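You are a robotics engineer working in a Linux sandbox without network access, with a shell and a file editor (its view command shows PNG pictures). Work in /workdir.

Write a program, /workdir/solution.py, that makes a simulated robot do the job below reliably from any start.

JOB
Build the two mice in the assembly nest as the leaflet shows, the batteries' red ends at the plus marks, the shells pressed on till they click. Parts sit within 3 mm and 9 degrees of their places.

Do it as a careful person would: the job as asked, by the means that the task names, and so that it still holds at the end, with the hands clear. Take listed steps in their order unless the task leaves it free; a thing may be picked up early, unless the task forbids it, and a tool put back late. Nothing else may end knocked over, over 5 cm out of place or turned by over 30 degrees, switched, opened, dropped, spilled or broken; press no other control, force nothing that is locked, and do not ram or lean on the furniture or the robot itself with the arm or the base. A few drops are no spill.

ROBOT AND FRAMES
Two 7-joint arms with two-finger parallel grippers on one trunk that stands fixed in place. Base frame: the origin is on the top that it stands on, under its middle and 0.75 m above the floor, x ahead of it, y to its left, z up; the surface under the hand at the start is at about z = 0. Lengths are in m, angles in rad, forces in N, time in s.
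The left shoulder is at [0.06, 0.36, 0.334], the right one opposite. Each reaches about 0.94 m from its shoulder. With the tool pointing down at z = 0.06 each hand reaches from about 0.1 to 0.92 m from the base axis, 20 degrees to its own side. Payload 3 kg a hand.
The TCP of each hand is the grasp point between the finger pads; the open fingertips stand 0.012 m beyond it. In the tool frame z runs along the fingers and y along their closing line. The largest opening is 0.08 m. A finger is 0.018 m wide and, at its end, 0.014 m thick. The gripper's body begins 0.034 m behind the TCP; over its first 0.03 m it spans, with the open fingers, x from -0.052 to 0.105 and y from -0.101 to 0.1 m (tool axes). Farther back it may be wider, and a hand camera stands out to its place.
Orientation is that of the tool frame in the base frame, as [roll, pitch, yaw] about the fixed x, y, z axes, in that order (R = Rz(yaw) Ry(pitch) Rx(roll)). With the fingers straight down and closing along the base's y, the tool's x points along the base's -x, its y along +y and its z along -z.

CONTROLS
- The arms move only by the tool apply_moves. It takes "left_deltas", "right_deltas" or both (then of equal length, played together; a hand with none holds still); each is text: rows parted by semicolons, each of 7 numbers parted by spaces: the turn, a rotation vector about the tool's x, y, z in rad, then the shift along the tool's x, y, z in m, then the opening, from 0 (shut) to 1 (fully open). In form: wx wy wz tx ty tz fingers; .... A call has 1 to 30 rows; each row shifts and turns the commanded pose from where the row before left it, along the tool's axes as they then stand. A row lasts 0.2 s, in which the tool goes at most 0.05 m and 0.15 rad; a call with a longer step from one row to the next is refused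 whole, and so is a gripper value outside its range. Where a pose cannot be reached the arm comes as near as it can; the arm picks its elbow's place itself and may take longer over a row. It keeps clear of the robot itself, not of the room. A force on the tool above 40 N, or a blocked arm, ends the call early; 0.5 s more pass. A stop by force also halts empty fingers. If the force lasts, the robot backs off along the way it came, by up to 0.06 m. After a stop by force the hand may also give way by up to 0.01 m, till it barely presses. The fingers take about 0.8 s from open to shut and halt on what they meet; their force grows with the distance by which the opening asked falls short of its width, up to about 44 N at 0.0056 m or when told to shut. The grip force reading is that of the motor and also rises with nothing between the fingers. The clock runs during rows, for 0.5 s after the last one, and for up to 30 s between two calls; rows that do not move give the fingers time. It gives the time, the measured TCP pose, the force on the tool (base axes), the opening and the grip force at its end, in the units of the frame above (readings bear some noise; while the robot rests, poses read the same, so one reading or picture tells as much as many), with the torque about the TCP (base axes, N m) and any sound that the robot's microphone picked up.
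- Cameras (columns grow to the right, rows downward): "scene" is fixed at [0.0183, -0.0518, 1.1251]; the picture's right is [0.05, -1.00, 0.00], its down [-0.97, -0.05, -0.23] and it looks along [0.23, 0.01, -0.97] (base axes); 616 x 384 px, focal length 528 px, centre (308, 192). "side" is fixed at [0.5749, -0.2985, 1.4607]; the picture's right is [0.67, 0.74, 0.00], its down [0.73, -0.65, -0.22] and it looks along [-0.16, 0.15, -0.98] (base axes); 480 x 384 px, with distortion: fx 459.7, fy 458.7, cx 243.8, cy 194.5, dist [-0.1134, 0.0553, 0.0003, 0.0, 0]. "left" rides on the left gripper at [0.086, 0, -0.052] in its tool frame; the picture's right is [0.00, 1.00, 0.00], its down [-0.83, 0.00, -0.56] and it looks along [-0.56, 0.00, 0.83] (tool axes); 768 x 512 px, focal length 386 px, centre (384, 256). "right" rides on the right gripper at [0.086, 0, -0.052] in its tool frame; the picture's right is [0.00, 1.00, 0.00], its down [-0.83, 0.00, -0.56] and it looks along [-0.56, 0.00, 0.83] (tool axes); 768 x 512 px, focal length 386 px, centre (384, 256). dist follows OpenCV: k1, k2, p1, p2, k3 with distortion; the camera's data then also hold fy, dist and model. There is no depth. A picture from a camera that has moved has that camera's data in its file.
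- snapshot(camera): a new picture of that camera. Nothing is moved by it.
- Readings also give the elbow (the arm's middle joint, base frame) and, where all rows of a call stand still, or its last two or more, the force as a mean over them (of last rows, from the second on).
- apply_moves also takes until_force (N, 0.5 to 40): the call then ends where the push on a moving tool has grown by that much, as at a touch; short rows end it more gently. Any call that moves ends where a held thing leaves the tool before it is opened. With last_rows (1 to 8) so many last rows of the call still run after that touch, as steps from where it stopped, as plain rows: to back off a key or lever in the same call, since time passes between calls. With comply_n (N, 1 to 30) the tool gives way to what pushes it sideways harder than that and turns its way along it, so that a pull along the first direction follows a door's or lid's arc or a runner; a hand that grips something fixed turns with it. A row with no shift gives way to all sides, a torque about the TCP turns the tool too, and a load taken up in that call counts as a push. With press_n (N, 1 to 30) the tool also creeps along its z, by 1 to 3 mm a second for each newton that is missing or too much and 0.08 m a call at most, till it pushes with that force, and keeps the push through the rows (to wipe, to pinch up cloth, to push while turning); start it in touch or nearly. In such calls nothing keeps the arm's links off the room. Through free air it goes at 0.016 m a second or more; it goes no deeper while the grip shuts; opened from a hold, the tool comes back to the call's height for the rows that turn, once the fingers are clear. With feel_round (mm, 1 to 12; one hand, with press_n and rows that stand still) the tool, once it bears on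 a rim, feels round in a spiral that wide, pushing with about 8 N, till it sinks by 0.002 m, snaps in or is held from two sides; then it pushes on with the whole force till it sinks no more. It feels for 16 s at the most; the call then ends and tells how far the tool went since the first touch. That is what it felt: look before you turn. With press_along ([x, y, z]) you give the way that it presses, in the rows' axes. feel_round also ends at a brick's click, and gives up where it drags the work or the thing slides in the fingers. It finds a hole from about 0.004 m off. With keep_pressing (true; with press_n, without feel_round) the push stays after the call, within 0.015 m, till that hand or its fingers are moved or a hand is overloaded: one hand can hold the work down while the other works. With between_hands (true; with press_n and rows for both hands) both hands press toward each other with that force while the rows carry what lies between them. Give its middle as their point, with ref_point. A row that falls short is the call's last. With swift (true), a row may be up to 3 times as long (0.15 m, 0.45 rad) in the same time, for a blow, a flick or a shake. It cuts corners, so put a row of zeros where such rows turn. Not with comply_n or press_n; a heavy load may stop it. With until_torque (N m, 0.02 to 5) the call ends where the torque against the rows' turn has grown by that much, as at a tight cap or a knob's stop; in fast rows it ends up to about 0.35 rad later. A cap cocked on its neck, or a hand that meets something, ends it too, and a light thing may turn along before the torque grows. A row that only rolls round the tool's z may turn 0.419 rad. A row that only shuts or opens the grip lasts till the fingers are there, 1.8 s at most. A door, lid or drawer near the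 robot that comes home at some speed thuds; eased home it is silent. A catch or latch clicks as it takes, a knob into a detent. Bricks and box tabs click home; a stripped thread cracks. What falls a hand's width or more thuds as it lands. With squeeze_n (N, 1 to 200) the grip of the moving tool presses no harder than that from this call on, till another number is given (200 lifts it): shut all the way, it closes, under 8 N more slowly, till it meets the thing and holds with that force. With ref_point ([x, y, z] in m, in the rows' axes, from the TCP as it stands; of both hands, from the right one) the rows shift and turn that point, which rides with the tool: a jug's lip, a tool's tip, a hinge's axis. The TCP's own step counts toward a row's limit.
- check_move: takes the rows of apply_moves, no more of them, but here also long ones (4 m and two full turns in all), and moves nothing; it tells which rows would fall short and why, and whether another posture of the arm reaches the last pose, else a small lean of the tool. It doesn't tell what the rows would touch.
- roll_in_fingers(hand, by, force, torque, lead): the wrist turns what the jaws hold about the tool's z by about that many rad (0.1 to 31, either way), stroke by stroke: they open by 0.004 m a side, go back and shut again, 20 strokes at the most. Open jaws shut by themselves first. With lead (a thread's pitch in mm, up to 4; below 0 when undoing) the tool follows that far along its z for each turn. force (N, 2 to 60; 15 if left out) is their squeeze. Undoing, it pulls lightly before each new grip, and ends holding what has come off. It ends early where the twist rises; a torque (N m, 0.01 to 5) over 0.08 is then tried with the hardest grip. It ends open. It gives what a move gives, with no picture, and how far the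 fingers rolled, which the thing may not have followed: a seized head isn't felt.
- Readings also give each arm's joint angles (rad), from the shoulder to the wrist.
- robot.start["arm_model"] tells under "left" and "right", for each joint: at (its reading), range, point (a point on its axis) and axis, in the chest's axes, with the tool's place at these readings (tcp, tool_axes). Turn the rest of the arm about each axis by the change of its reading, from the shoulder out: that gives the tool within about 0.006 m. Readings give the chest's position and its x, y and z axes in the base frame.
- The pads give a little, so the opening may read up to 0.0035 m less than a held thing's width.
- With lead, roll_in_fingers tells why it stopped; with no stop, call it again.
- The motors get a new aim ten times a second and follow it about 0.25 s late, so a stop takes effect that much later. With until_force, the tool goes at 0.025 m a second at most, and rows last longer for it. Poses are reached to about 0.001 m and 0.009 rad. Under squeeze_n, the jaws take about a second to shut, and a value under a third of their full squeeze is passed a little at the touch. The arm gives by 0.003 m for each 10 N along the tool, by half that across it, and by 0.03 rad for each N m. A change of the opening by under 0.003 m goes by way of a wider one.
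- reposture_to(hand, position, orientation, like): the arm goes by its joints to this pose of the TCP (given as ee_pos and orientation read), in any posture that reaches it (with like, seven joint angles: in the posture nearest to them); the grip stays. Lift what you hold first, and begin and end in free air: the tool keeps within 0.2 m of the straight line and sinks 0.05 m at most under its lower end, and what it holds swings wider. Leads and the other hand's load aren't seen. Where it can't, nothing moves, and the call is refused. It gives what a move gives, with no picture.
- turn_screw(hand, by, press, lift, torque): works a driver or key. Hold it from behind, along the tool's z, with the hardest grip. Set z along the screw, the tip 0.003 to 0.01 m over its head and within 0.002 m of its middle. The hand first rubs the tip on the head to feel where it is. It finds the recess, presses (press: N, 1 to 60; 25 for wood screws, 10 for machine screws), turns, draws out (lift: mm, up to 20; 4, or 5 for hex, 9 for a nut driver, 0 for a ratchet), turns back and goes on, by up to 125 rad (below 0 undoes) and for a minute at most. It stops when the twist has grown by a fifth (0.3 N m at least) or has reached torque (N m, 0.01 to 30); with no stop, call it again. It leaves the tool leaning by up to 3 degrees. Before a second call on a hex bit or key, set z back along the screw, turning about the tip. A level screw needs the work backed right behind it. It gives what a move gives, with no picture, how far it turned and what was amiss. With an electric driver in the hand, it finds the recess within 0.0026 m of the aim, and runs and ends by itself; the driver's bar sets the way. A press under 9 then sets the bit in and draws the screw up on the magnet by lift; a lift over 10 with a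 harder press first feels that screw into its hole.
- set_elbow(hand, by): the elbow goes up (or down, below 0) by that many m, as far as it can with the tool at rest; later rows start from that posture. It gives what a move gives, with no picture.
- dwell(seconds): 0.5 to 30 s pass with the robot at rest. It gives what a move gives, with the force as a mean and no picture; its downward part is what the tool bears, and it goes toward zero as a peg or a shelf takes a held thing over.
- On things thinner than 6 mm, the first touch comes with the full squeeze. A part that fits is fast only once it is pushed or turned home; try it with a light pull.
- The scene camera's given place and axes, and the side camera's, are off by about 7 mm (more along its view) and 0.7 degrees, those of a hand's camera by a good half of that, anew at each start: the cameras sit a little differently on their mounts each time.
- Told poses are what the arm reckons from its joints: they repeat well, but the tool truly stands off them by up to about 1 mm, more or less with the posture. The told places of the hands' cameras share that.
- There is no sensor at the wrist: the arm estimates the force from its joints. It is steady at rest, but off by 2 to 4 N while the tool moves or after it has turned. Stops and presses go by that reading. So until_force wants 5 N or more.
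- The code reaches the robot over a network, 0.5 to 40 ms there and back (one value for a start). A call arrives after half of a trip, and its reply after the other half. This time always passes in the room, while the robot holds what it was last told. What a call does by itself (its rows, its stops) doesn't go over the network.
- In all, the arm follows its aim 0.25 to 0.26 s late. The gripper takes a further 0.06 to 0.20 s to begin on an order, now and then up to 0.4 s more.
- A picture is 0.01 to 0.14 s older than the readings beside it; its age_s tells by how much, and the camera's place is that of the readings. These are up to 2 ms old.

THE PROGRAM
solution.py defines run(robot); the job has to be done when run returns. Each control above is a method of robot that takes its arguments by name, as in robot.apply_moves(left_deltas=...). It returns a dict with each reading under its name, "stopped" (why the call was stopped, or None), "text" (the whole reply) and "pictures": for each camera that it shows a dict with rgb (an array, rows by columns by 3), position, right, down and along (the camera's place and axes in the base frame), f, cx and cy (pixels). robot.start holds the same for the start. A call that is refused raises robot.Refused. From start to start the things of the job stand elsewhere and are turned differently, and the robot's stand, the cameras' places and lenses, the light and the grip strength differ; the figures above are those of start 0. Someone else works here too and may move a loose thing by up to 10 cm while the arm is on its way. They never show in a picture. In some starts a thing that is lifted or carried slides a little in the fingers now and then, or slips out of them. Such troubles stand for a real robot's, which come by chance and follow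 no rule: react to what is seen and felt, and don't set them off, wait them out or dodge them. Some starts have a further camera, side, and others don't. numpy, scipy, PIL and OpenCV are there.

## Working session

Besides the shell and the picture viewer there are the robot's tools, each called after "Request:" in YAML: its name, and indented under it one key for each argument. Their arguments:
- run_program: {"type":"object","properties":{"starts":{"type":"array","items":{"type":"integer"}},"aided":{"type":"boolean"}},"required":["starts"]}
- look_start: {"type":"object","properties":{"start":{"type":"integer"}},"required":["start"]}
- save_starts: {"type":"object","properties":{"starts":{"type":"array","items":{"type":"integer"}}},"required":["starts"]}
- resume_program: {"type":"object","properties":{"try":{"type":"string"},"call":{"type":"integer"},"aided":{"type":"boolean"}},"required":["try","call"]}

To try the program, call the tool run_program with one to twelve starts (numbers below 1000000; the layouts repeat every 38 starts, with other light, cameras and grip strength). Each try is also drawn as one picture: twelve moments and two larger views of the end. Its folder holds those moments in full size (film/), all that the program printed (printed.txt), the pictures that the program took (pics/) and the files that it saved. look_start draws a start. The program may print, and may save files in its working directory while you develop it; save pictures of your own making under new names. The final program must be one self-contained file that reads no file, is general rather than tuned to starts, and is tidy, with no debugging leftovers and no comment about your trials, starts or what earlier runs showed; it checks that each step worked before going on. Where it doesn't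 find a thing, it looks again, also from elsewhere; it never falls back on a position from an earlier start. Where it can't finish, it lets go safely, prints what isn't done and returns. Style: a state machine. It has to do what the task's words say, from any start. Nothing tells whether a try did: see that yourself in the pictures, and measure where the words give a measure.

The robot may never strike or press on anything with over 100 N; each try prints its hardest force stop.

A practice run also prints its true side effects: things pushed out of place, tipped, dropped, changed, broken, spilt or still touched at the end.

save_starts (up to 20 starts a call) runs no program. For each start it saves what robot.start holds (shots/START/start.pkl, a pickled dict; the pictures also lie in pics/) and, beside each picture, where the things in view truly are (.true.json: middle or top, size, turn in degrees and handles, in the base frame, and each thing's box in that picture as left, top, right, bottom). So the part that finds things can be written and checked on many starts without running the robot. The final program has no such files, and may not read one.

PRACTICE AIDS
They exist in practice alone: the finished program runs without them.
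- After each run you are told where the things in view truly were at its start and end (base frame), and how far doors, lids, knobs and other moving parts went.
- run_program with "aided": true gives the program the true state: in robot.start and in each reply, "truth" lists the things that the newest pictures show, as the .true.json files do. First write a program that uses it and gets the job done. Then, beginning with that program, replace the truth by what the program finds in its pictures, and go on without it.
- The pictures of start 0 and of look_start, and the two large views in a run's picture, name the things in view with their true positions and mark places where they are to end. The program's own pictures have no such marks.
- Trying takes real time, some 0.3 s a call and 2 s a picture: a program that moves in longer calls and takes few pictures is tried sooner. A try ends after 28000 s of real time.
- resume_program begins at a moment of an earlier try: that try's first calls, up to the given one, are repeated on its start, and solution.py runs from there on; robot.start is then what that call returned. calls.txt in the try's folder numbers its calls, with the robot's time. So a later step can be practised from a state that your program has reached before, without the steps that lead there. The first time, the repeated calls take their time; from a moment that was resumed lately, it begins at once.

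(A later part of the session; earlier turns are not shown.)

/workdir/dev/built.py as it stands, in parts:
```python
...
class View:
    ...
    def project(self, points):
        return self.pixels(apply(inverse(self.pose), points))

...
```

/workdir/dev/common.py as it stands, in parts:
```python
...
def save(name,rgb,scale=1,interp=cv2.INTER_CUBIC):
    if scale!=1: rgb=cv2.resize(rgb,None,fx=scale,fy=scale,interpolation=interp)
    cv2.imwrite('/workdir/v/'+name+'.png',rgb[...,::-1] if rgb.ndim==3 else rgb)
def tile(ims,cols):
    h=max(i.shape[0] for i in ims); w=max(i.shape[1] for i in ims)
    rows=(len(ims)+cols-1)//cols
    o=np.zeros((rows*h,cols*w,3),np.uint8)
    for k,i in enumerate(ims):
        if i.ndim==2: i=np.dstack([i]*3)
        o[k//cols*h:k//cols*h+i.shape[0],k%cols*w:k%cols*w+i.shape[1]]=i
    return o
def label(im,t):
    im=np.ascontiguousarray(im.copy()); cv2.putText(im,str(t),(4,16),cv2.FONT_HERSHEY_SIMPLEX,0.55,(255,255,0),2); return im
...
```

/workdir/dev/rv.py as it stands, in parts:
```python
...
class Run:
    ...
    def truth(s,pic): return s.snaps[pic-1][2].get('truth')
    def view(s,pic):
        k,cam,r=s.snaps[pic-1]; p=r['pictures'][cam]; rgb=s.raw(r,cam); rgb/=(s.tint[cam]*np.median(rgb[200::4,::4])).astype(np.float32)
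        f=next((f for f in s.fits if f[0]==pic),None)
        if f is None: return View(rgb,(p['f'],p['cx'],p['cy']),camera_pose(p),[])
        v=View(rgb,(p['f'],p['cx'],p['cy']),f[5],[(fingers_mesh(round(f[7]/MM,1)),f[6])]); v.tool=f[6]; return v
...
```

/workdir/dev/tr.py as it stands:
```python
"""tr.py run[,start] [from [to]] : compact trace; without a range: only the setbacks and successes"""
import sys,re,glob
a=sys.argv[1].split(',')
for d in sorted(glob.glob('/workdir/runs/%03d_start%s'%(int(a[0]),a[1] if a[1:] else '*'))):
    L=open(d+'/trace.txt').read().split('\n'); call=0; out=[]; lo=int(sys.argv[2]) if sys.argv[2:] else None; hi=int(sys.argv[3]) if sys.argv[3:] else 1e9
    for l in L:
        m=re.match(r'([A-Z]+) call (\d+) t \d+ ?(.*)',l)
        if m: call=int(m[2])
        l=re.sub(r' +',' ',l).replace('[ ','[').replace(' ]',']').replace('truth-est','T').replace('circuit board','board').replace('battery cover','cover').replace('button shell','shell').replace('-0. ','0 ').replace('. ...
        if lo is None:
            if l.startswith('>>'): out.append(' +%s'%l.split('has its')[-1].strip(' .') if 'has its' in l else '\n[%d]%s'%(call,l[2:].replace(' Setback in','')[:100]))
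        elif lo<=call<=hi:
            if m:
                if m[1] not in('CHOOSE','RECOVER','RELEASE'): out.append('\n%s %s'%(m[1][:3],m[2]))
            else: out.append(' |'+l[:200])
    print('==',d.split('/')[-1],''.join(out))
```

```bash
cd /workdir/dev; cat src/d_arm.py src/e_space.py
```

```text
# ---------------------------------------------------------------- arms

DOWN = np.diag([-1.0, 1.0, -1.0, 1.0])      # the tool pointing down, its camera toward -x
TIP = 12 * MM                               # how far the fingertips stand beyond the TCP
OPEN = 0.08
JOINT_WEIGHTS = np.array([1, 1, 1, 1, 0.7, 0.7, 0.4])
SWIVELS = np.array([0] + [side * angle for angle in (0.1, 0.25, 0.45, 0.7, 0.95, 1.2, 1.5, 1.8, 2.1, 2.4) for side in (-1, 1)])

HAND_BALLS = np.array(  # x, y, z, radius in the tool's frame
    [(0, y, z, 0.028) for y in (-0.078, -0.04, 0, 0.04, 0.078) for z in (-0.058, -0.088)]
    + [(x, y, z, radius) for x, z, radius in ((0.085, -0.066, 0.02), (-0.042, -0.0545, 0.012)) for y in (-0.01, 0.01)]
    + [(0.055, 0, -0.082, 0.016), (-0.03, 0, -0.072, 0.024)]
    + [(x, y, -0.125, 0.035) for x, y in ((0, -0.07), (0, 0.07), (0.045, -0.045), (0.045, 0.045))]
    + [(0, 0, z, 0.05) for z in (-0.135, -0.19, -0.245)])


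def angle_about(axis, start, end):
    """The turn about an axis that brings one vector toward another."""
    return np.arctan2(np.cross(start, end) @ axis, dot(start, end) - (start @ axis) * (end @ axis))


def two_turns(outer, inner, start, end, branch):
    """The turns about two square axes that bring one vector onto another (NaN if none do)."""
    along_outer, along_inner = (end @ outer)[..., None], (start @ inner)[..., None]
    rest = dot(start, start)[..., None] - along_outer ** 2 - along_inner ** 2
    rest = np.sqrt(np.where(rest > -1e-3, np.abs(rest), np.nan))
    between = along_outer * outer + along_inner * inner + branch * rest * np.cross(outer, inner)
    return angle_about(outer, between, end), angle_about(inner, start, between)


class Arm:
    """One arm's kinematics, its shape as balls, and what was last read of it."""

    def __init__(self, name, model, chest):
        self.name = name
        self.zero, self.limits = np.array(model["at"]), np.array(model["range"])
        self.anchors = apply(chest, np.array(model["point"]))
        self.axes = unit(np.array(model["axis"]) @ chest[:3, :3].T)
        self.cross = np.cross(np.eye(3), self.axes[:, None])
        tool = shift(*model["tcp"])
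        tool[:3, :3] = Rotation.from_matrix(np.transpose(model["tool_axes"])).as_matrix()
        self.tool_at_zero = chest @ tool
        self.shoulder = self.anchors[0]
        self._shape()
        self.pose = self.before = self.aim = self.joints = self.width = self.force = None
        self.opening = OPEN
        self.mount = self.tint = None       # the camera's pose on the hand, and its colour cast
        self.sighted = False                # whether the mount has been measured
        self.load = self.grip = None        # the thing held, and its pose in the tool's frame
        joints, strain = self.postures(shift(0.4, self.shoulder[1], 0.6) @ DOWN)
        self.rest = joints[strain.argmin()]  # where it waits while the other arm works

    def _shape(self):
        shoulder, _, upper, elbow, wrist = self.anchors[:5]
        fore = wrist - self.axes[4] * (self.axes[4] @ (wrist - elbow))
        balls = [(0, shoulder * (1, 1, share), radius) for share, radius in ((0.1, 0.08), (0.35, 0.065), (0.6, 0.07))]
        balls += [(1, shoulder + side * self.axes[1], 0.065) for side in (-0.062, 0, 0.062)]
        balls += [(1, shoulder + share * (upper - shoulder), 0.068) for share in (0.35, 0.6, 0.8)]
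        balls += [(3, elbow + side * self.axes[3], 0.065) for side in (-0.05, 0.05)]
        balls += [(3, fore + share * (wrist - fore), 0.064) for share in (0.1, 0.35)]
        balls += [(4, fore + share * (wrist - fore) + side * self.axes[5], radius) for share, side, radius in (
            (0.55, 0.045, 0.052), (0.78, 0.08, 0.045), (1, 0.07, 0.055), (1, 0, 0.056))]
        balls += [(6, apply(self.tool_at_zero, ball[:3]), ball[3]) for ball in HAND_BALLS]
        self.ball_links, self.ball_centres, self.radii = map(np.array, zip(*balls))

    def spin(self, joint, change):
        """The motion that a change of one joint's angle gives to the rest of the arm."""
        change, cross = change[..., None, None], self.cross[joint]
        motion = np.zeros(change.shape[:-2] + (4, 4)) + np.eye(4)
        motion[..., :3, :3] += np.sin(change) * cross + (1 - np.cos(change)) * (cross @ cross)
        motion[..., :3, 3] = self.anchors[joint] - motion[..., :3, :3] @ self.anchors[joint]
        return motion

    def links(self, joints):
        spins = (self.spin(joint, change) for joint, change in enumerate(np.moveaxis(joints - self.zero, -1, 0)))
        return np.stack(list(itertools.accumulate(spins, np.matmul)), axis=-3)

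    def tool(self, joints):
        return self.links(joints)[..., 6, :, :] @ self.tool_at_zero

    def at_height(self, joints, z):
        """Joint angles near the given ones that put the tool straight above or below them, at the height z."""
        for _ in range(3):
            links, place = self.links(joints), self.tool(joints)[:3, 3]
            axes, anchors = ((links[:, :3, :3] @ vectors[..., None])[..., 0] for vectors in (self.axes, self.anchors))
            slopes = np.c_[np.cross(axes, place - anchors - links[:, :3, 3]), axes]
            joints = joints + np.linalg.lstsq(slopes.T, np.r_[(z - place[2]) * UP, 0, 0, 0], rcond=0.02)[0]
        return np.clip(joints, self.limits[:, 0] + 0.06, self.limits[:, 1] - 0.06)

    def balls(self, joints):
        links = self.links(joints)[..., self.ball_links, :, :]
        return (links[..., :3, :3] @ self.ball_centres[..., None])[..., 0] + links[..., :3, 3]

    def spare(self, joints):
        """How far each joint is from its nearer limit."""
        return np.minimum(joints - self.limits[:, 0], self.limits[:, 1] - joints)

    def postures(self, poses):
        """Joint angles that reach each pose, one set for each swivel and fold of the wrist, and their strain.

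        The strain is infinite where the angles don't exist or come too near a limit.
        """
        shoulder, elbow, wrist = self.anchors[[0, 3, 4]]
        whole = (poses @ inverse(self.tool_at_zero))[..., None, :, :]
        toward = (shoulder - whole[..., :3, 3])[..., None, :] @ whole[..., :3, :3] - self.anchors[6]
        roll = np.tile(SWIVELS, 2) - angle_about(self.axes[6], wrist - self.anchors[6], toward[..., 0, :])
        whole = whole @ self.spin(6, -roll)
        seen = ((shoulder - whole[..., :3, 3])[..., None, :] @ whole[..., :3, :3])[..., 0, :] - wrist
        upper, lower = shoulder - elbow, wrist - elbow
        cosine = (upper @ upper + lower @ lower - dot(seen, seen)) / 2 / np.linalg.norm(upper) / np.linalg.norm(lower)
        folded = angle_about(self.axes[3], lower, upper)
        bend = folded - np.sign(folded) * np.arccos(np.where(np.abs(cosine) < 1, cosine, np.nan))
        unbent = self.spin(3, -bend)
        unbent = unbent[..., :3, :3] @ shoulder + unbent[..., :3, 3] - wrist
        twist, nod = two_turns(*self.axes[4:6], unit(seen), unit(unbent), np.repeat([1, -1], len(SWIVELS))[:, None])
        rest = (whole @ self.spin(5, -nod) @ self.spin(4, -twist) @ self.spin(3, -bend))[..., :3, :3]
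        options, middle = [], self.limits.mean(1)
        for branch in (1, -1):
            pan, tilt = two_turns(*self.axes[:2], self.axes[2], rest @ self.axes[2], branch)
            left_over = (self.spin(1, -tilt) @ self.spin(0, -pan))[..., :3, :3] @ rest
            swing = angle_about(self.axes[2], self.axes[3], left_over @ self.axes[3])
            joints = self.zero + np.stack([pan, tilt, swing, bend, twist, nod, roll], axis=-1)
            options.append((joints - middle + np.pi) % (2 * np.pi) - np.pi + middle)
        joints = np.array(options)
        spare = self.spare(joints)
        strain = (0.25 * np.abs(joints[..., 2]) + 0.6 * np.abs(joints[..., 4]) + 0.5 * np.abs(np.tile(SWIVELS, 2))
                  + 6 * np.maximum(0.2 - spare, 0).sum(-1) + 2 * np.maximum(1.0 - joints[..., 3], 0))
        strain = np.where(spare.min(-1) > 0.06, strain, np.inf)
        return np.where((strain[0] <= strain[1])[..., None], *joints), strain.min(0)
# ---------------------------------------------------------------- free space and ways through it

BENCH_DEPTH = 0.715     # the wall stands this far ahead
HEADROOM = 0.06         # all that lies on the bench, and the finished mice, stay below this
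MARGIN = 0.025          # the room that a travelling arm keeps, where it can
SHY_OF_OTHER, SHY_OF_SELF = 0.022, 0.011    # the robot stops an arm this far from the other one, and from itself

SLAB = Mesh(box(0, 0, 4000, 4000, -2000, 0, "table"))
TABLE = Thing(SLAB, shift())


def clearance(points, radii, things, margin=MARGIN):
    """The least distance of each set of balls from the things, if it is under the margin."""
    room = np.full(points.shape[:-1], np.inf)
    for thing in things:
        local = apply(inverse(thing.pose), points)
        near = np.maximum(thing.mesh.low - local, local - thing.mesh.high).max(-1) - radii < margin
        if near.any():
            spots = local[near]
            outside = np.min([(spots @ planes[:, :3].T + planes[:, 3]).max(-1) for planes in thing.mesh.hulls], axis=0)
            room[near] = np.minimum(room[near], outside)
    return np.minimum((room - radii).min(-1), margin)


def ball_gap(centres, radii, other_centres, other_radii):
    squares = (dot(centres, centres)[..., None] + dot(other_centres, other_centres)[..., None, :]
               - 2 * centres @ np.swapaxes(other_centres, -1, -2))
    return (np.sqrt(np.abs(squares)) - radii[:, None] - other_radii).min((-1, -2))


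def corners(mesh):
    return np.array(list(itertools.product(*zip(mesh.low, mesh.high))))


class Space:
    """The walls, the post and whatever else stands tall, and ways for an arm between them."""

    def __init__(self, arms):
        self.arms = arms
        self.side_wall = Thing(SLAB, shift(y=-0.6) @ turn("x", -90))
        self.berths = [Thing(berth_mesh(), shift(*arm.shoulder[:2])) for arm in arms]
        self.stands = [Thing(post_mesh(), shift())] + [Thing(plinth_mesh(), shift(*arm.shoulder[:2])) for arm in arms]
        self.fixed = [Thing(SLAB, shift(x=BENCH_DEPTH) @ turn("y", -90)), self.side_wall] + self.stands
        self.tall = [Thing(Mesh(box(600, 0, 300, 3000, 0, 270, "paper")), shift())]
        self.random = np.random.default_rng(1)

    def lay_out(self, nest, leaflet):
        """The bench ends to the right of this station, and another station begins to its left."""
        y = nest.pose[1, 3]
        self.side_wall.pose[1, 3] = y - 0.68
        self.tall = [leaflet, Thing(Mesh(box(800, 500, 1000, 1000, 0, 270, "paper")), shift(y=y + 0.6))]

    def other(self, arm):
        return self.arms[arm is self.arms[0]]

    def body_room(self, arm, joints, things, beside):
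        """The room round an arm's links and hand, with the other arm at the joint angles beside."""
        other = self.other(arm)
        balls, radii, links = arm.balls(joints).astype(np.float32), arm.radii.astype(np.float32), arm.ball_links
        outer, far, root = links > 1, links > 3, links <= 1
        return np.minimum.reduce([
            clearance(balls[..., outer, :], radii[outer], self.fixed + self.tall + things),
            clearance(balls[..., far, :], radii[far], self.berths),
            ball_gap(balls, radii, other.balls(beside).astype(np.float32), other.radii.astype(np.float32)) - SHY_OF_OTHER,
            ball_gap(balls[..., far, :], radii[far], balls[..., root, :], radii[root]) - SHY_OF_SELF])

    def travel_room(self, arm, joints, beside):
        """The room round an arm, its fingers and its load, which all keep above the things on the bench."""
        points = corners(fingers_mesh(round(arm.width / MM)))
        if arm.load:
            points = np.vstack([points, apply(arm.grip, corners(arm.load.mesh))])
        points = apply(arm.tool(joints), points)
        floor = [Thing(SLAB, shift(z=HEADROOM - 0.01))]
        return np.minimum(self.body_room(arm, joints, floor, beside), clearance(points, 0.01, self.fixed + self.tall + floor))

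    def route(self, arm, goal):
        """The corners of a clear way in joint space to the goal, or None. A load is carried level where it can be."""
        straight = np.linspace(arm.joints, goal, 4)
        blend = np.maximum(1 - np.abs(np.linspace(0, 3, 55)[:, None] - np.arange(4)), 0)
        ways, spread = straight[None].copy(), np.full((4, 7), 0.3) * np.array([0, 1, 1, 0])[:, None]
        heights = arm.tool(straight)[:, 2, 3]
        level_heights = np.linspace(heights[0], heights[-1], 4)
        if arm.load and np.abs(heights - level_heights).max() > 0.008:
            ways[0, 1:3] = [arm.at_height(straight[k], level_heights[k]) for k in (1, 2)]
        for attempt in range(16):
            path = blend @ ways
            room = self.travel_room(arm, path, self.other(arm).joints)
            gone = np.cumsum(np.linalg.norm(np.diff(path, axis=1, prepend=path[:, :1]) * JOINT_WEIGHTS, axis=-1), axis=1)
            wanted = np.minimum(room[:, :1] + 0.03 * gone, room[:, -1:] + 0.03 * (gone[:, -1:] - gone))
            short = np.maximum(np.minimum(wanted, 0.7 * MARGIN) - 0.003 - room, 0).sum(1)
            order = np.argsort(gone[:, -1] + 30 * short + (short > 0))
            if short[order[0]] == 0:
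                return straight[-1:] if np.array_equal(ways[order[0]], straight) else ways[order[0], 1:]
            trials = ways[order[:5]].mean(0) + spread * (0.4, 1, 2)[attempt % 3] * self.random.normal(size=(40, 4, 7))
            trials[:, 1:3] = np.clip(trials[:, 1:3], arm.limits[:, 0] + 0.1, arm.limits[:, 1] - 0.1)
            ways = np.concatenate([ways[order[:3]], trials if attempt else trials[:0], straight[None]])
        return None
```

```bash
cd /workdir/dev; python tr.py 26,33 0 210 | grep -v "^SEA" | cut -c1-300
```

```text
== 026_start33 
SUR 0 | refit nest [1 0.3 -0.2 0.3 0 0] 0.87 pic 7  | found white shell 1.36; battery 1.46 pic 7 | things nest 0.87; leaflet 1.31; holder 1.37; holder 1.34; board 1.19; board 1.12; blue cover 1.70; white cover 1.57; blue shell 1.55; white base 1.41; blue base 1.31; wheel 1.11; wheel 0.99; battery 
EXA 24 | found blue shell 1.28; battery 1.44 pic 8
PLA 26 | pick left grip 90 cost 1.5 total 7.6 gap 12 [444.5 36.4 12] [] [0.7 0.3 0 2.4 0 0.4 0.7] T [-0.5 -0.4 1] tilt 0/0
GRA 26 | refit battery [-0.4 0 0 0 0 0.2] 0.70 pic 9 T [-0.9 -0.4 1] tilt 0/0
INS 35 | grip [-0.3 -0.3 0.1] [-0.3 0.2 0.5] moved 0.5 score 0.60 w 43.6 pic 10 T [-1.2 0.1 1.5] tilt 0/0 | put None cost 0.3 [399.8 420.8 13.3] [-0.3 0 0.1 2.9 0 0.2 -1]
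ALI 36 | REFUSED reposture_to left [545 104 274] it found no way there; nothing moved | REFUSED reposture_to left [471 265 163] it found no way there; nothing moved | grip [-0.1 0 -0] [0 0 0.1] moved 0.2 score 0.73 w 43.6 pic 11 T [-1 1.2 1.1] tilt 0/0
LOW 43 | lowered [0 -0.2 0.9 -0.1 -0.1 0.1] F [-0.6 -0.4 2.3] []
EXA 49 | found blue base 1.51 pic 12
PLA 57 | pick left grip 8 cost 0.0 total 0.0 gap 12 [515.6 -227.7 8] ['blue'] [0.9 0.9 0 1.3 0 0.9 -3.3] T [0.4 -0.3 -0] tilt 0/0
GRA 57 | refit blue base [-0.2 0.3 0 0 -0.1 0.1] 0.71 pic 13 T [0.2 -0.6 -0.1] tilt 0/0
INS 66 | grip [-0.2 0 0.3] [-0.2 0 -0.3] moved 0.6 score 0.46 w 56.1 pic 14 T [0.3 0.2 0.3] tilt 0/0 | put blue cost 0.0 [360.7 85.4 32.9] [0.8 0.1 0 2.7 0 0.3 -2.4]
ALI 67 | grip [-3.4 -0.1 1] [-2 -0.7 0.2] moved 4.1 score 0.39 w 56.1 pic 15 T [0.4 -0.6 0.2] tilt 2/2 |>> Setback in ALIGN: the blue base has shifted in the fingers
INS 74 | grip [-0.2 0 0.1] [0 -0.1 -0] moved 0.3 score 0.39 w 56.1 pic 16 T [-0.2 0.3 0.6] tilt 2/2 | put blue cost 0.1 [364.2 85.1 34] [1 0.2 -0.3 2.7 0 0.3 -2.4]
ALI 75 | call 78 reposture_to stopped (left hand): the held thing left the tool; the commanded pose is now the measured one None |>> Setback in ALIGN: the left arm was stopped: stopped (left hand): the held thing left the tool; the commanded pose is now the measured one
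EXA 83 | found blue base 1.34; white shell 1.29 pic 18
PLA 89 | pick right grip 27 cost 1.3 total 7.3 gap 12 [353.6 128 26.6] ['blue'] [0.9 0.4 0.1 2.3 0 0.4 -2.8] T [-0.6 0 1.4] tilt 14/13
GRA 89 | refit blue base [-1.1 0.1 0 0.3 0.6 -0.1] 0.61 pic 19 T [0.2 0.6 1.2] tilt 14/14
INS 98 | grip [0.1 0.2 0] [0.2 -0.2 0.3] moved 0.5 score 0.44 w 55.8 pic 20 T [0.4 0.6 0.6] tilt 14/14 | put None cost 0.1 [502.7 -199.3 14.4] [0.8 0.3 -0.4 2.6 0 0 -2.7]
ALI 99 | grip [0 0 -0] [0.1 0 0] moved 0.1 score 0.48 w 55.8 pic 21 T [0.4 -0.2 0.6] tilt 0/0
LOW 105 | lowered [-0.4 0 0.1 0 0.2 0.1] F [0.5 0.3 3] []
EXA 111 | found blue base 1.41 pic 22
PLA 113 | pick right grip 8 cost 0.0 total 0.5 gap 12 [519.3 -199.5 7.9] ['blue'] [0.3 0.3 0 2.5 0 0.4 -2.8] T [0.7 0.5 0.1] tilt 0/0
GRA 113 | refit blue base [0.2 0.1 -0.2 0 0.2 -0.1] 0.63 pic 23 T [0.4 0.4 0.3] tilt 0/0
INS 122 | grip [0 0.1 0.3] [0 -0.1 -0] moved 0.4 score 0.37 w 56.1 pic 24 T [0.6 0 1] tilt 0/0 | put blue cost 0.0 [360.2 85.5 33] [1 0.4 0 2.3 0 0.5 -2.2]
ALI 123 | REFUSED reposture_to right [503 -228 287] it found no way there; nothing moved | grip [-3.4 -0.1 0.7] [-1.8 -0.3 0.1] moved 3.8 score 0.38 w 56.1 pic 25 T [0.4 0.3 0.8] tilt 2/2 |>> Setback in ALIGN: the blue base has shifted in the fingers
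INS 131 | grip [-0.1 0 0] [0 0 -0] moved 0.1 score 0.37 w 56.1 pic 26 T [0.7 0.3 0.6] tilt 2/2 | put blue cost 0.0 [363.6 85.2 33.7] [0.9 0.4 0 2.3 0 0.4 -2.2]
ALI 132 | grip [0 0 0] [0 0 -0] moved 0.0 score 0.38 w 56.1 pic 27 T [0.9 0.2 0.6] tilt 0/0 | refit nest [-1 -0.6 -0.2 0 0.1 -0.2] 0.71 pic 27 
LOW 135 | lowered [0.3 -0.1 0 0 0 -0.1] F [-2.2 -1.7 1.5] []
CHE 139 | refit nest [-0.1 0.1 -0.3 -0.1 0.1 0.1] 0.75 pic 28  | refit blue base [0.2 0.1 0.4 0.1 0 0.1] 0.49 pic 28 T [0.4 0.9 0.3] tilt 0/0 |>> The blue mouse has its blue base.
EXA 143 | found white shell 1.37; battery 1.54 pic 29
PLA 148 | pick right grip 0 cost 0.0 total 6.5 gap 12 [258.3 175.5 15.2] [] [1.3 0.4 0 2.2 0 0.5 1.2] T [-0.3 0.5 -0.2] tilt 0/0
GRA 148 | refit white shell [-0.2 -0.4 -0.3 -0.2 0 0.1] 0.70 pic 30 T [-0.1 0.8 0.1] tilt 0/0
INS 157 | grip [-0.2 0 0.2] [0.1 0.3 0.4] moved 0.5 score 0.76 w 55.8 pic 31 T [-0.2 0.3 0.9] tilt 0/0 | put None cost 0.3 [196.2 100.1 13.2] [1.1 0.3 0.2 2.5 -0.1 0.4 -1.8]
ALI 158 | grip [-0.1 0.1 -0] [0 -0.1 -0.1] moved 0.2 score 0.66 w 55.8 pic 32 T [0.7 0.8 0.1] tilt 0/0
LOW 164 | lowered [-0.3 -0.3 0.3 -0.1 0.1 -0.1] F [1.5 1.9 -1.5] []
EXA 170 | found white base 1.47 pic 33
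PLA 175 | pick left grip 13 cost 1.4 total 8.3 gap 12 [222.4 554.3 8.1] ['white'] [-2.3 0.3 1.1 2.7 0 1 0.4] T [0.6 -0.3 -0.1] tilt 0/0
GRA 175 | refit white base [0.2 -0.1 -0.2 0.1 0 0] 0.89 pic 34 T [0.7 -0.1 0.2] tilt 0/0
INS 185 | grip [0 0 -0.1] [0 0.2 0.1] moved 0.3 score 0.59 w 56.4 pic 35 T [0.3 0.2 0.5] tilt 0/0 | put None cost 0.6 [555 545 15.3] [-1.6 0.9 1.1 2.4 0 0.2 1.6]
ALI 186 |>> Setback in ALIGN: the left arm has no clear way
INS 186 | grip [0 0 -0] [0 0 0] moved 0.0 score 0.59 w 56.4 pic 36 T [0.3 0.2 0.5] tilt 0/0 | put None cost 1.6 [555 545 15.3] [-1.6 0.9 1.1 2.4 0 0.2 1.6]
ALI 187 |>> Setback in ALIGN: the left arm has no clear way
INS 187 | grip [0 0 0] [0 0 -0] moved 0.0 score 0.59 w 56.4 pic 37 T [0.3 0.2 0.5] tilt 0/0 | put None cost 2.6 [555 545 15.3] [-1.6 0.9 1.1 2.4 0 0.2 1.6]
ALI 188 |>> Setback in ALIGN: the left arm has no clear way
INS 188 | grip [0 0 -0] [0 0 0] moved 0.0 score 0.59 w 56.4 pic 38 T [0.3 0.2 0.5] tilt 0/0 | put None cost 3.6 [555 545 15.3] [-1.6 0.9 1.1 2.4 0 0.2 1.6]
ALI 189 |>> Setback in ALIGN: the left arm has no clear way
INS 189 | grip [0 0 0] [0 0 -0] moved 0.0 score 0.59 w 56.4 pic 39 T [0.3 0.2 0.5] tilt 0/0 | put None cost 4.6 [555 545 15.3] [-1.6 0.9 1.1 2.4 0 0.2 1.6]
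ALI 190 |>> Setback in ALIGN: the left arm has no clear way
INS 190 | grip [0 0 -0] [0 0 -0] moved 0.0 score 0.59 w 56.4 pic 40 T [0.3 0.2 0.5] tilt 0/0 | put None cost 5.6 [555 545 15.3] [-1.6 0.9 1.1 2.4 0 0.2 1.6]
ALI 191 |>> Setback in ALIGN: the left arm has no clear way
INS 191 | grip [0 0 -0] [0 0 0] moved 0.0 score 0.59 w 56.4 pic 41 T [0.3 0.2 0.5] tilt 0/0 | put None cost 6.6 [555 545 15.3] [-1.6 0.9 1.1 2.4 0 0.2 1.6]
ALI 192 |>> Setback in ALIGN: the left arm has no clear way
INS 192 | grip [0 0 -0] [0 0 0] moved 0.0 score 0.59 w 56.4 pic 42 T [0.3 0.2 0.5] tilt 0/0 | put None cost 7.6 [555 545 15.3] [-1.6 0.9 1.1 2.4 0 0.2 1.6]
ALI 193 |>> Setback in ALIGN: the left arm has no clear way
INS 193 | grip [0 0 0] [0 0 0] moved 0.0 score 0.59 w 56.4 pic 43 T [0.3 0.2 0.5] tilt 0/0 | put None cost 8.6 [555 545 15.3] [-1.6 0.9 1.1 2.4 0 0.2 1.6]
ALI 194 |>> Setback in ALIGN: the left arm has no clear way
INS 194 | grip [0 0 -0] [0 0 -0] moved 0.0 score 0.59 w 56.4 pic 44 T [0.3 0.2 0.5] tilt 0/0 | put None cost 9.6 [555 545 15.3] [-1.6 0.9 1.1 2.4 0 0.2 1.6]
ALI 195 |>> Setback in ALIGN: the left arm has no clear way
INS 195 | grip [0 0 0] [0 0 0] moved 0.0 score 0.59 w 56.4 pic 45 T [0.3 0.2 0.5] tilt 0/0 | put None cost 10.6 [555.1 545 15.3] [-1.6 0.9 1.1 2.4 0 0.2 1.6]
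ALI 196 |>> Setback in ALIGN: the left arm has no clear way
INS 196 | grip [0 0 0] [0 0 0] moved 0.0 score 0.59 w 56.4 pic 46 T [0.3 0.2 0.5] tilt 0/0 | put None cost 11.6 [555.1 545 15.4] [-1.6 0.9 1.1 2.4 0 0.2 1.6]
ALI 197 |>> Setback in ALIGN: the left arm has no clear way
INS 197 | grip [0 0 -0] [0 0 0] moved 0.0 score 0.59 w 56.4 pic 47 T [0.3 0.2 0.5] tilt 0/0 | put None cost 12.6 [555.1 545 15.3] [-1.6 0.9 1.1 2.4 0 0.2 1.6]
ALI 198 |>> Setback in ALIGN: the left arm has no clear way
INS 198 | grip [0 0 -0] [0 0 -0] moved 0.0 score 0.59 w 56.4 pic 48 T [0.3 0.2 0.5] tilt 0/0 | put None cost 13.6 [555.1 545 15.3] [-1.6 0.9 1.1 2.4 0 0.2 1.6]
ALI 199 |>> Setback in ALIGN: the left arm has no clear way
INS 199 | grip [0 0 -0] [0 0 -0] moved 0.1 score 0.59 w 56.4 pic 49 T [0.3 0.2 0.5] tilt 0/0 | put None cost 14.6 [555.1 545 15.3] [-1.6 0.9 1.1 2.4 0 0.2 1.6]
ALI 200 |>> Setback in ALIGN: the left arm has no clear way
INS 200 | grip [0 0 -0] [0 0 -0] moved 0.0 score 0.60 w 56.4 pic 50 T [0.3 0.2 0.5] tilt 0/0 | put None cost 15.6 [555.1 545 15.3] [-1.6 0.9 1.1 2.4 0 0.2 1.6]
ALI 201 |>> Setback in ALIGN: the left arm has no clear way
FIN 201 |>> Setback while putting the white base away: the left arm has no clear way |>> Not built in: the white mouse's white base, the white mouse's board, the blue mouse's board, the white mouse's wheel, the blue mouse's wheel, the white mouse's battery, the blue mouse's battery, th |
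```

```bash
cd /workdir/dev; python tr.py 26,21 245 560 | grep -v "^SEA" | cut -c1-270
```

```text
== 026_start21 
CHE 245 | refit blue base [1.4 -0.6 -0.5 -0.2 -0.3 0.2] 0.42 pic 50 T [-0.4 0.2 -9.8] tilt 0/0 | refit battery [-0.1 0.1 0 0.3 0 0.5] 0.45 pic 50 T [-0.2 0.3 -0] tilt 4/0 |>> The blue mouse has its battery.
EXA 248 | found battery 1.44; receiver 1.29 pic 51
PLA 252 | pick left grip 187 cost 5.6 total 13.6 gap 12 [158.3 -298.4 5.1] ['white'] [0.4 1.1 1 2.2 0.1 -0.3 1.9] T [0.7 0.4 -0.1] tilt 0/0
GRA 252 | REFUSED reposture_to left [173 -281 86] it found no way there; nothing moved |>> Setback in GRASP: the left arm was stopped: it fell short
EXA 257 | found battery 1.55; receiver 1.54 pic 52
PLA 263 | pick left grip 189 cost 6.3 total 16.6 gap 12 [159.4 -297.9 5.1] ['white'] [1.1 0.6 0.3 1.9 2.5 0.3 0.3] T [-0.4 -0.1 -0.1] tilt 0/0
GRA 263 | REFUSED reposture_to left [173 -280 86] it found no way there; nothing moved |>> Setback in GRASP: the left arm was stopped: it fell short
EXA 269 | found battery 1.57; receiver 1.52 pic 53
PLA 275 | pick right grip 187 cost 5.6 total 15.1 gap 12 [158.7 -297.5 5] ['white'] [-0.8 0.6 1.4 2.9 -0.8 1.4 0.4] T [0.3 -0.5 -0] tilt 0/0
GRA 275 | REFUSED reposture_to right [173 -280 86] it found no way there; nothing moved |>> Setback in GRASP: the right arm was stopped: it fell short
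EXA 279 | found battery 1.57; receiver 1.55 pic 54
PLA 281 | pick left grip 187 cost 5.6 total 15.8 gap 12 [158.6 -297.8 5] ['white'] [0.4 1.1 1 2.2 0.1 -0.3 1.9] T [0.4 -0.2 -0] tilt 0/0
GRA 281 | REFUSED reposture_to left [173 -280 86] it found no way there; nothing moved | refit battery [-0.8 0.3 -0.1 0 0 -0] 0.85 pic 55 T [0 0.5 0.1] tilt 0/0 |>> Setback in GRASP: the left arm was stopped: it fell short
EXA 293 | found battery 1.58; receiver 1.55 pic 56
PLA 300 | pick right grip 187 cost 5.6 total 17.2 gap 12 [159 -297.7 5.1] ['white'] [-0.8 0.6 1.4 2.9 -0.8 1.4 0.4] T [0 -0.3 -0.1] tilt 0/0
GRA 300 | REFUSED reposture_to right [174 -280 86] it found no way there; nothing moved |>> Setback in GRASP: the right arm was stopped: it fell short
EXA 302 | found battery 1.56; receiver 1.57 pic 57
PLA 304 | pick left grip 187 cost 5.6 total 17.9 gap 12 [158.7 -297.9 5.1] ['white'] [0.4 1.1 1 2.2 0.1 -0.3 1.9] T [0.3 -0.1 -0.1] tilt 0/0
GRA 304 | REFUSED reposture_to left [173 -280 86] it found no way there; nothing moved | refit battery [-0.6 0.1 -0.1 0 0 0] 0.82 pic 58 T [-0.1 0.4 0] tilt 0/0 |>> Setback in GRASP: the fingers met something 2 mm above the battery
EXA 318 | found battery 1.58 pic 59
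PLA 322 | pick left grip 189 cost 6.3 total 18.6 gap 12 [158.9 -298.7 5] ['white'] [1.1 0.6 0.3 1.9 2.5 0.3 0.3] T [0.1 0.7 0] tilt 0/0
GRA 322 | REFUSED reposture_to left [173 -281 86] it found no way there; nothing moved |>> Setback in GRASP: the left arm was stopped: it fell short
EXA 326 | found battery 1.57; receiver 1.51 pic 60
PLA 332 | pick right grip 187 cost 5.6 total 19.1 gap 12 [158.9 -297.7 4.9] ['white'] [-0.8 0.6 1.4 2.9 -0.8 1.4 0.4] T [0.1 -0.3 0.1] tilt 0/0
GRA 332 | REFUSED reposture_to right [174 -280 86] it found no way there; nothing moved |>> Setback in GRASP: the right arm was stopped: it fell short
EXA 334 | found battery 1.57; receiver 1.54 pic 61
PLA 336 | pick left grip 187 cost 5.6 total 19.9 gap 12 [158.7 -297.9 4.9] ['white'] [0.4 1.1 1 2.2 0.1 -0.3 1.9] T [0.3 -0.1 0.1] tilt 0/0
GRA 336 | REFUSED reposture_to left [173 -280 86] it found no way there; nothing moved | refit battery [-0.6 0.2 -0.1 0 0 -0] 0.84 pic 62 T [0 0.5 0.2] tilt 0/0
INS 349 | grip [-0.8 -1 0.8] [-0.5 -9.9 -6.1] moved 1.5 score 0.56 w 9.5 pic 63 T [-1.2 -1.9 -4.2] tilt 15/10 | put None cost 0.7 [200.3 25.8 21.7] [1.6 0.4 -0.3 2.3 -0.1 1.3 -0.3]
ALI 350 | grip [-0.9 0.7 3.8] [-0.5 -7.4 4.1] moved 4.0 score 0.83 w 9.2 pic 64 T [-0.6 0.2 -1.1] tilt 18/19 |>> Setback in ALIGN: the battery has shifted in the fingers
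INS 359 | grip [-0.2 0 0.2] [0 0 -0] moved 0.3 score 0.86 w 9.2 pic 65 T [0.3 -0.2 -0.9] tilt 18/20 | put None cost 1.3 [200.1 21.7 21.6] [1.6 0.5 -0.3 2.2 -0.1 1.5 -0.3]
ALI 360 | grip [-0.1 0 0.1] [0 0.2 0.2] moved 0.2 score 0.86 w 9.2 pic 66 T [-0.5 0.5 0.1] tilt 10/12
LOW 365 | lowered [-2.6 -0.1 1.8 -0.3 -0.1 -0.1] F [1.2 0.4 -0.5] []
EXA 371 | found battery 1.64 pic 67
PLA 377 | pick right grip 0 cost 0.0 total 0.3 gap 12 [199.8 50.6 5.1] ['white'] [1.2 0.2 0 2.6 0 0.3 -0.3] T [0.2 -0.6 -0.1] tilt 0/0
GRA 377 | refit battery [-0.1 -0.1 -0.1 -0.1 0 -0] 0.83 pic 68 T [0.2 -0.5 -0] tilt 0/0
INS 386 | grip [0.1 -0.1 -0] [0 0.1 -0.2] moved 0.1 score 0.70 w 9.5 pic 69 T [-0.3 -0.2 0.1] tilt 1/0 | put white cost 0.1 [348.9 145.3 48.4] [1.1 0.5 0 2.1 0 0.6 -0.5]
ALI 387 | grip [0 0 0] [0 -0.1 -0] moved 0.0 score 0.72 w 9.5 pic 70 T [0 -0.6 0.4] tilt 1/0 | refit white base [0.3 0.2 0.1 0.1 0 -0] 0.59 pic 70 T [-0.2 0.1 -10] tilt 0/0
LOW 392 | lowered [0.1 0.1 -4.3 0.1 0 -0.1] F [-1 -1.3 1.5] []
CHE 396 | refit white base [-0.1 -0.4 0.9 -0.1 0.1 0.4] 0.60 pic 71 T [-0.1 0.5 -10.9] tilt 0/0 | refit battery [0.1 0.6 -1 -0.2 0 -0.1] 0.60 pic 71 T [-0.2 -0.7 -0.2] tilt 0/0 |>> The white mouse has its battery.
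EXA 400 | found holder 1.19; receiver 1.50 pic 72
PLA 406 | pick left grip 24 cost 0.0 total 0.1 gap 12 [266.1 -293.1 9.1] ['white', 'blue'] [1.3 0.7 0 1.7 0 0.8 -1.7] T [-0.1 0.1 -0.1] tilt 0/0
GRA 406 | refit receiver [-0.4 -0.6 0 0 0 0.5] 0.87 pic 73 T [0.2 0.8 -0] tilt 0/0
INS 415 | grip [0 0 0.1] [-0.1 -0.4 0.1] moved 0.2 score 0.89 w 15.0 pic 74 T [0.4 -0.3 0.7] tilt 1/0 | put blue cost 0.0 [331.6 35 50.1] [0.9 0.1 0 2.6 0 0.3 0.9]
ALI 416 | grip [0 0 0] [0 -0.3 0] moved 0.1 score 0.61 w 15.0 pic 75 T [-0.2 0 0.8] tilt 1/0 | refit blue base [0.5 -0.1 -0.2 0 0.1 -0.3] 0.42 pic 75 T [-0.9 0.4 -9.6] tilt 0/0
LOW 421 | lowered [0 -0.6 0.1 -0.1 -0.1 -0.1] F [0.7 -0.2 0.6] []
CHE 425 | refit blue base [-0.1 -0.1 0.1 0.2 0.1 0.2] 0.49 pic 76 T [-0.8 0.5 -9.8] tilt 0/0 | refit receiver [-0.2 0.3 -0.1 -0.1 0.5 -0.1] 0.47 pic 76 T [-1 0.6 0.2] tilt 0/1 |>> The blue mouse has its receiver.
EXA 428 | found receiver 1.77 pic 77
PLA 434 | pick right grip 39 cost 1.4 total 8.1 gap 12 [224.4 392.2 9.1] ['white'] [0.7 1.1 0.8 1.5 0 0.4 1.9] T [0.6 -0.2 -0.1] tilt 0/0
GRA 434 | refit receiver [-1.2 0.2 0 0 0.1 0.3] 0.79 pic 78 T [0 0.8 -0.1] tilt 0/0
INS 443 | grip [0.1 -0.1 0.5] [-0.6 -1.1 0.3] moved 0.8 score 0.94 w 15.0 pic 79 T [0.1 0.5 0.2] tilt 0/1 | put None cost 0.8 [219.8 52.8 22.7] [1.5 0.5 -0.2 2 -0.1 1.3 -0.2]
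ALI 444 | grip [-0.2 0 -2] [0.4 -10.7 -0.7] moved 3.7 score 0.98 w 15.0 pic 80 T [-0.6 -1.9 -0.7] tilt 1/11 |>> Setback in ALIGN: the receiver has shifted in the fingers
INS 451 | grip [0 0 -0] [0.1 -0.2 -0.1] moved 0.1 score 0.98 w 15.0 pic 81 T [-0.2 -1.3 -0.8] tilt 2/11 | put None cost 2.0 [217.3 52.3 21] [0.8 0.6 0.7 2.1 -1 1.5 -0.2]
ALI 452 | grip [0 0 0] [0.1 -0.1 -0.1] moved 0.1 score 0.97 w 15.0 pic 82 T [1.1 -1.8 -0.5] tilt 12/0
LOW 457 | lowered [0.2 -0.1 -1 0.1 -0.1 -0.1] F [-0.5 0.5 1.5] []
EXA 463 | found pic 83 |>> Setback in EXAMINE: the receiver isn't where it was
EXA 469 | found holder 1.04; receiver 1.02 pic 85 |>> Setback in EXAMINE: what seemed to be a receiver doesn't look like one from close by
EXA 478 | found holder 1.11; receiver 1.03 pic 88 |>> Setback in EXAMINE: what seemed to be a receiver doesn't look like one from close by
EXA 485 | found holder 1.04 pic 91 |>> Setback in EXAMINE: the receiver isn't where it was
EXA 491 | found pic 94 |>> Setback in EXAMINE: the receiver isn't where it was
EXA 497 | found receiver 0.94 pic 97 |>> Setback in EXAMINE: what seemed to be a receiver doesn't look like one from close by
EXA 504 | refit white base [0.5 0 -0.1 -0.2 0.3 -0.3] 0.62 pic 100 T [-0.7 0.4 -10.8] tilt 0/0 | found receiver 0.97 pic 100 |>> Setback in EXAMINE: what seemed to be a receiver doesn't look like one from close by
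EXA 509 | refit white base [0.1 0.1 0.1 -0.2 0.2 0] 0.63 pic 102 T [-0.9 0.2 -10.9] tilt 0/1 | found white shell 1.35; receiver 0.91 pic 102 |>> Setback in EXAMINE: what seemed to be a receiver doesn't look like one from close by
EXA 513 | refit white base [-0.1 0.2 -0.4 -0.1 0.1 0] 0.64 pic 104 T [-0.7 -0.1 -10.5] tilt 0/1 | found white shell 1.38; receiver 1.01 pic 104 |>> Setback in EXAMINE: what seemed to be a receiver doesn't look like one from close by
EXA 519 | found receiver 1.05 pic 107 |>> Setback in EXAMINE: what seemed to be a receiver doesn't look like one from close by
EXA 525 | found receiver 0.91 pic 110 |>> Setback in EXAMINE: what seemed to be a receiver doesn't look like one from close by
EXA 532 | refit white base [-0.2 -0.1 0 0 0 0.1] 0.63 pic 113 T [-0.5 0 -10.4] tilt 0/1 | found pic 113 |>> Setback in EXAMINE: the receiver isn't where it was
EXA 539 | found holder 1.06 pic 116 |>> Setback in EXAMINE: the receiver isn't where it was
EXA 545 | found pic 119 |>> Setback in EXAMINE: the receiver isn't where it was
EXA 552 | found holder 1.17 pic 122 |>> Setback in EXAMINE: the receiver isn't where it was
FIN 557 |>> Not built in: the white mouse's receiver, the white mouse's white shell, the blue mouse's blue shell, the white mouse's white cover, the blue mouse's blue cover |
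```

```bash
cd /workdir/dev; python tr.py 26,20 0 345 | grep -v "^SEA" | grep -n -i "blue base\|Setback\|battery" | cut -c1-290 | head -40
```

```text
2:SUR 0 | refit nest [-0.4 1.5 0.6 0.1 0.1 0.1] 0.91 pic 7  | found pic 7 | things nest 0.91; leaflet 1.19; holder 1.53; holder 1.34; board 1.23; board 0.98; white shell 1.54; blue shell 1.54; white cover 1.51; white base 1.51; blue base 1.40; blue cover 1.28; wheel 1.17; wh
10:EXA 55 | found blue base 1.49; receiver 1.37 pic 13
12:GRA 59 | refit blue base [0.2 0.6 0.1 0 0 -0] 0.60 pic 14 T [0.7 -0.3 -0.1] tilt 0/0
16:CHE 80 | refit nest [0.2 0.3 -0.2 -0.1 0 -0.1] 0.80 pic 17  | refit blue base [-0.2 -0.5 0.8 0 -0.4 0] 0.55 pic 17 T [-0.3 0.2 -0.1] tilt 0/0 |>> The blue mouse has its blue base.
34:ALI 157 | grip [-0.1 -0.1 0.1] [-0.3 0.3 -0.1] moved 0.3 score 0.62 w 14.1 pic 32 T [0.1 0.3 0.8] tilt 0/0 | refit blue base [0.1 -0.1 -0.2 0.1 0 0.1] 0.60 pic 32 T [-0.4 0.3 0.1] tilt 0/0
36:CHE 166 | refit blue base [-0.1 -0.3 0 0.1 0 -0.2] 0.70 pic 33 T [-0.4 0.6 0.1] tilt 0/0 | refit board [0.1 -0.1 -0.1 -0.1 -0.1 0.3] 0.63 pic 33 T [-0.6 -0.2 0.2] tilt 0/0 |>> The blue mouse has its board.
46:GRA 202 | refit wheel [-1.5 0.1 0 0 0 0.2] 0.77 pic 40 T [1.8 0.3 0.1] tilt 9/0 |>> Setback in GRASP: the fingers shut to 13.9 mm on the wheel
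49:GRA 224 | refit wheel [-1 -0.9 0.1 0 0 0.4] 0.68 pic 42 T [1.4 1 -0.1] tilt 9/0 |>> Setback in GRASP: the fingers shut to 13.9 mm on the wheel
54:ALI 263 | REFUSED reposture_to right [475 -516 257] it found no way there; nothing moved | REFUSED reposture_to right [506 -399 246] it found no way there; nothing moved | REFUSED reposture_to right [509 -269 293] it found no way there; nothing moved | REFUSED reposture_to right [393 -3
56:CHE 278 | refit blue base [-0.3 -0.4 0.1 0 0 -0.1] 0.60 pic 47 T [0.7 0.3 -5.4] tilt 0/0 | refit wheel [0 0.3 0 0.3 0 0.1] 0.56 pic 47 T [0.6 -0.3 0.2] tilt 28/0 |>> The blue mouse has its wheel.
57:EXA 281 | found battery 1.63 pic 48
59:GRA 284 | refit battery [0.3 0.6 -0.1 -0.1 0 -0.2] 0.83 pic 49 T [0.8 1.3 0] tilt 0/0
63:CHE 303 | refit white base [0.4 -0.5 0.6 -0.1 0.2 0.8] 0.56 pic 52 T [0.1 0.2 -10.2] tilt 0/0 | refit battery [-0.1 0.6 -0.7 -0.6 0 -0.5] 0.55 pic 52 T [0.3 0.1 0.1] tilt 9/1 |>> The white mouse has its battery.
64:EXA 307 | found battery 1.63 pic 53
66:GRA 312 | refit battery [-0.8 -1.5 -0.1 0 0 -0.2] 0.88 pic 54 T [0.2 -1 -0] tilt 0/0 |>> Setback in GRASP: the fingers shut to 0.0 mm on the battery
67:EXA 322 | found pic 55 |>> Setback in EXAMINE: the battery isn't where it was
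68:EXA 341 | refit blue base [0.8 -0.2 -0.2 0.1 0 -0.1] 0.75 pic 62 T [0 0.5 -9.4] tilt 0/0 | found battery 0.72 pic 62 |>> Setback in EXAMINE: what seemed to be a battery doesn't look like one from close by
```

```bash
cd /workdir/dev; python tr.py 26,17 425 626 | grep -v "^SEA" | cut -c1-230 | head -48; python - <<'E'
from rv import *
ims=[]
def crop(r,pic,c,half=60):
    R=Run(r); v=R.view(pic); u=v.project(np.array([c]))[0]
    im=(255*np.clip(v.rgb/2.3,0,1)**.7).astype(np.uint8)
    return label(cv2.resize(cv2.getRectSubPix(im,(2*half,2*half),tuple(map(float,u))),(420,420),interpolation=cv2.INTER_CUBIC)[::-1,::-1].copy(),'%s %d'%(r,pic))
R=Run('26,21'); print([t for t in R.truth(83) if 'receiver' in t['name']])
ims=[crop('26,21',83,(.205,.065,.009),40),crop('26,21',82,(.205,.065,.025),120),crop('26,21',80,(.205,.065,.025),120)]
save('rv',tile(ims,3))
E
```

```text
== 026_start17 
EXA 434 | found blue shell 1.36 pic 79
PLA 438 | shove right [-61.1 -22.2 0] [674.2 -335.8 15.1] [0.5 0.2 -0.8] 0.023297712400202727
SHO 438
EXA 450 | found blue shell 1.13 pic 80 |>> Setback in EXAMINE: what seemed to be a blue shell doesn't look like one from close by
EXA 461 | found blue shell 1.17 pic 84 |>> Setback in EXAMINE: what seemed to be a blue shell doesn't look like one from close by
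EXA 472 | refit blue base [0 0 0 -0.2 0 0.1] 0.57 pic 88 T [-0.4 0.1 -9.9] tilt 0/1 | found pic 88 |>> Setback in EXAMINE: the blue shell isn't where it was
EXA 478 | refit blue base [0 0 0.4 0.1 0 -0.2] 0.63 pic 91 T [-0.4 0.1 -10.4] tilt 0/1 | found blue shell 0.66 pic 91 |>> Setback in EXAMINE: what seemed to be a blue shell doesn't look like one from close by
EXA 484 | refit blue base [-0.1 -0.1 0.2 0 0 0.1] 0.67 pic 94 T [-0.3 0.2 -10.6] tilt 0/1 | found pic 94 |>> Setback in EXAMINE: the blue shell isn't where it was
EXA 508 | found blue shell 0.70 pic 102 |>> Setback in EXAMINE: what seemed to be a blue shell doesn't look like one from close by
EXA 515 | found blue shell 0.88 pic 104 |>> Setback in EXAMINE: what seemed to be a blue shell doesn't look like one from close by
EXA 521 | found blue shell 0.67 pic 107 |>> Setback in EXAMINE: what seemed to be a blue shell doesn't look like one from close by
EXA 527 | found blue shell 0.62 pic 110 |>> Setback in EXAMINE: what seemed to be a blue shell doesn't look like one from close by
EXA 533 | found blue shell 0.64 pic 113 |>> Setback in EXAMINE: what seemed to be a blue shell doesn't look like one from close by
EXA 553 | found blue shell 0.74 pic 122
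PLA 557 | shove left [11.3 -64 0] [472 512 15.1] [0 0.5 -0.8] 0.024819367870378084
SHO 557 |>> Setback in SHOVE: the fingers met something beside the blue shell
EXA 568 | found blue shell 0.71 pic 123
PLA 573 | shove left [11.3 -64 0] [473.7 511.9 15.1] [0 0.5 -0.8] 0.024953093739112676
SHO 573 |>> Setback in SHOVE: the fingers met something beside the blue shell
EXA 582 | found blue shell 0.79 pic 124
PLA 587 | shove left [11.3 -64 0] [445.4 518.3 18.7] [0.2 0.6 -0.8] 0.0
SHO 587 |>> Setback in SHOVE: the fingers met something beside the blue shell
EXA 595 | found blue shell 0.87 pic 125
PLA 599 | shove left [61.1 -22.2 0] [431.5 514.6 17.3] [0.1 0.6 -0.8] 0.0
SHO 599
EXA 610 | found blue shell 0.68 pic 126
PLA 615 | shove left [11.3 -64 0] [498 511.6 15.1] [0 0.5 -0.8] 0.027700480309642474
SHO 615 |>> Setback in SHOVE: the fingers met something beside the blue shell
FIN 621 |>> Not built in: the blue mouse's blue shell, the white mouse's white cover, the blue mouse's blue cover |
[{'name': 'small receiver', 'centre': [0.205, 0.065, 0.009], 'size': [0.016, 0.008, 0.018], 'yaw': -135.0, 'tilt': 180, 'foot_top_z': [0.0, 0.019]}, {'name': 'small receiver', 'centre': [0.331, 0.035, 0.037], 'size': [0.016, 0.008, 0.018], 'yaw': -91.0, 'tilt': 0, 'foot_top_z': [0.028, 0.047]}]
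```

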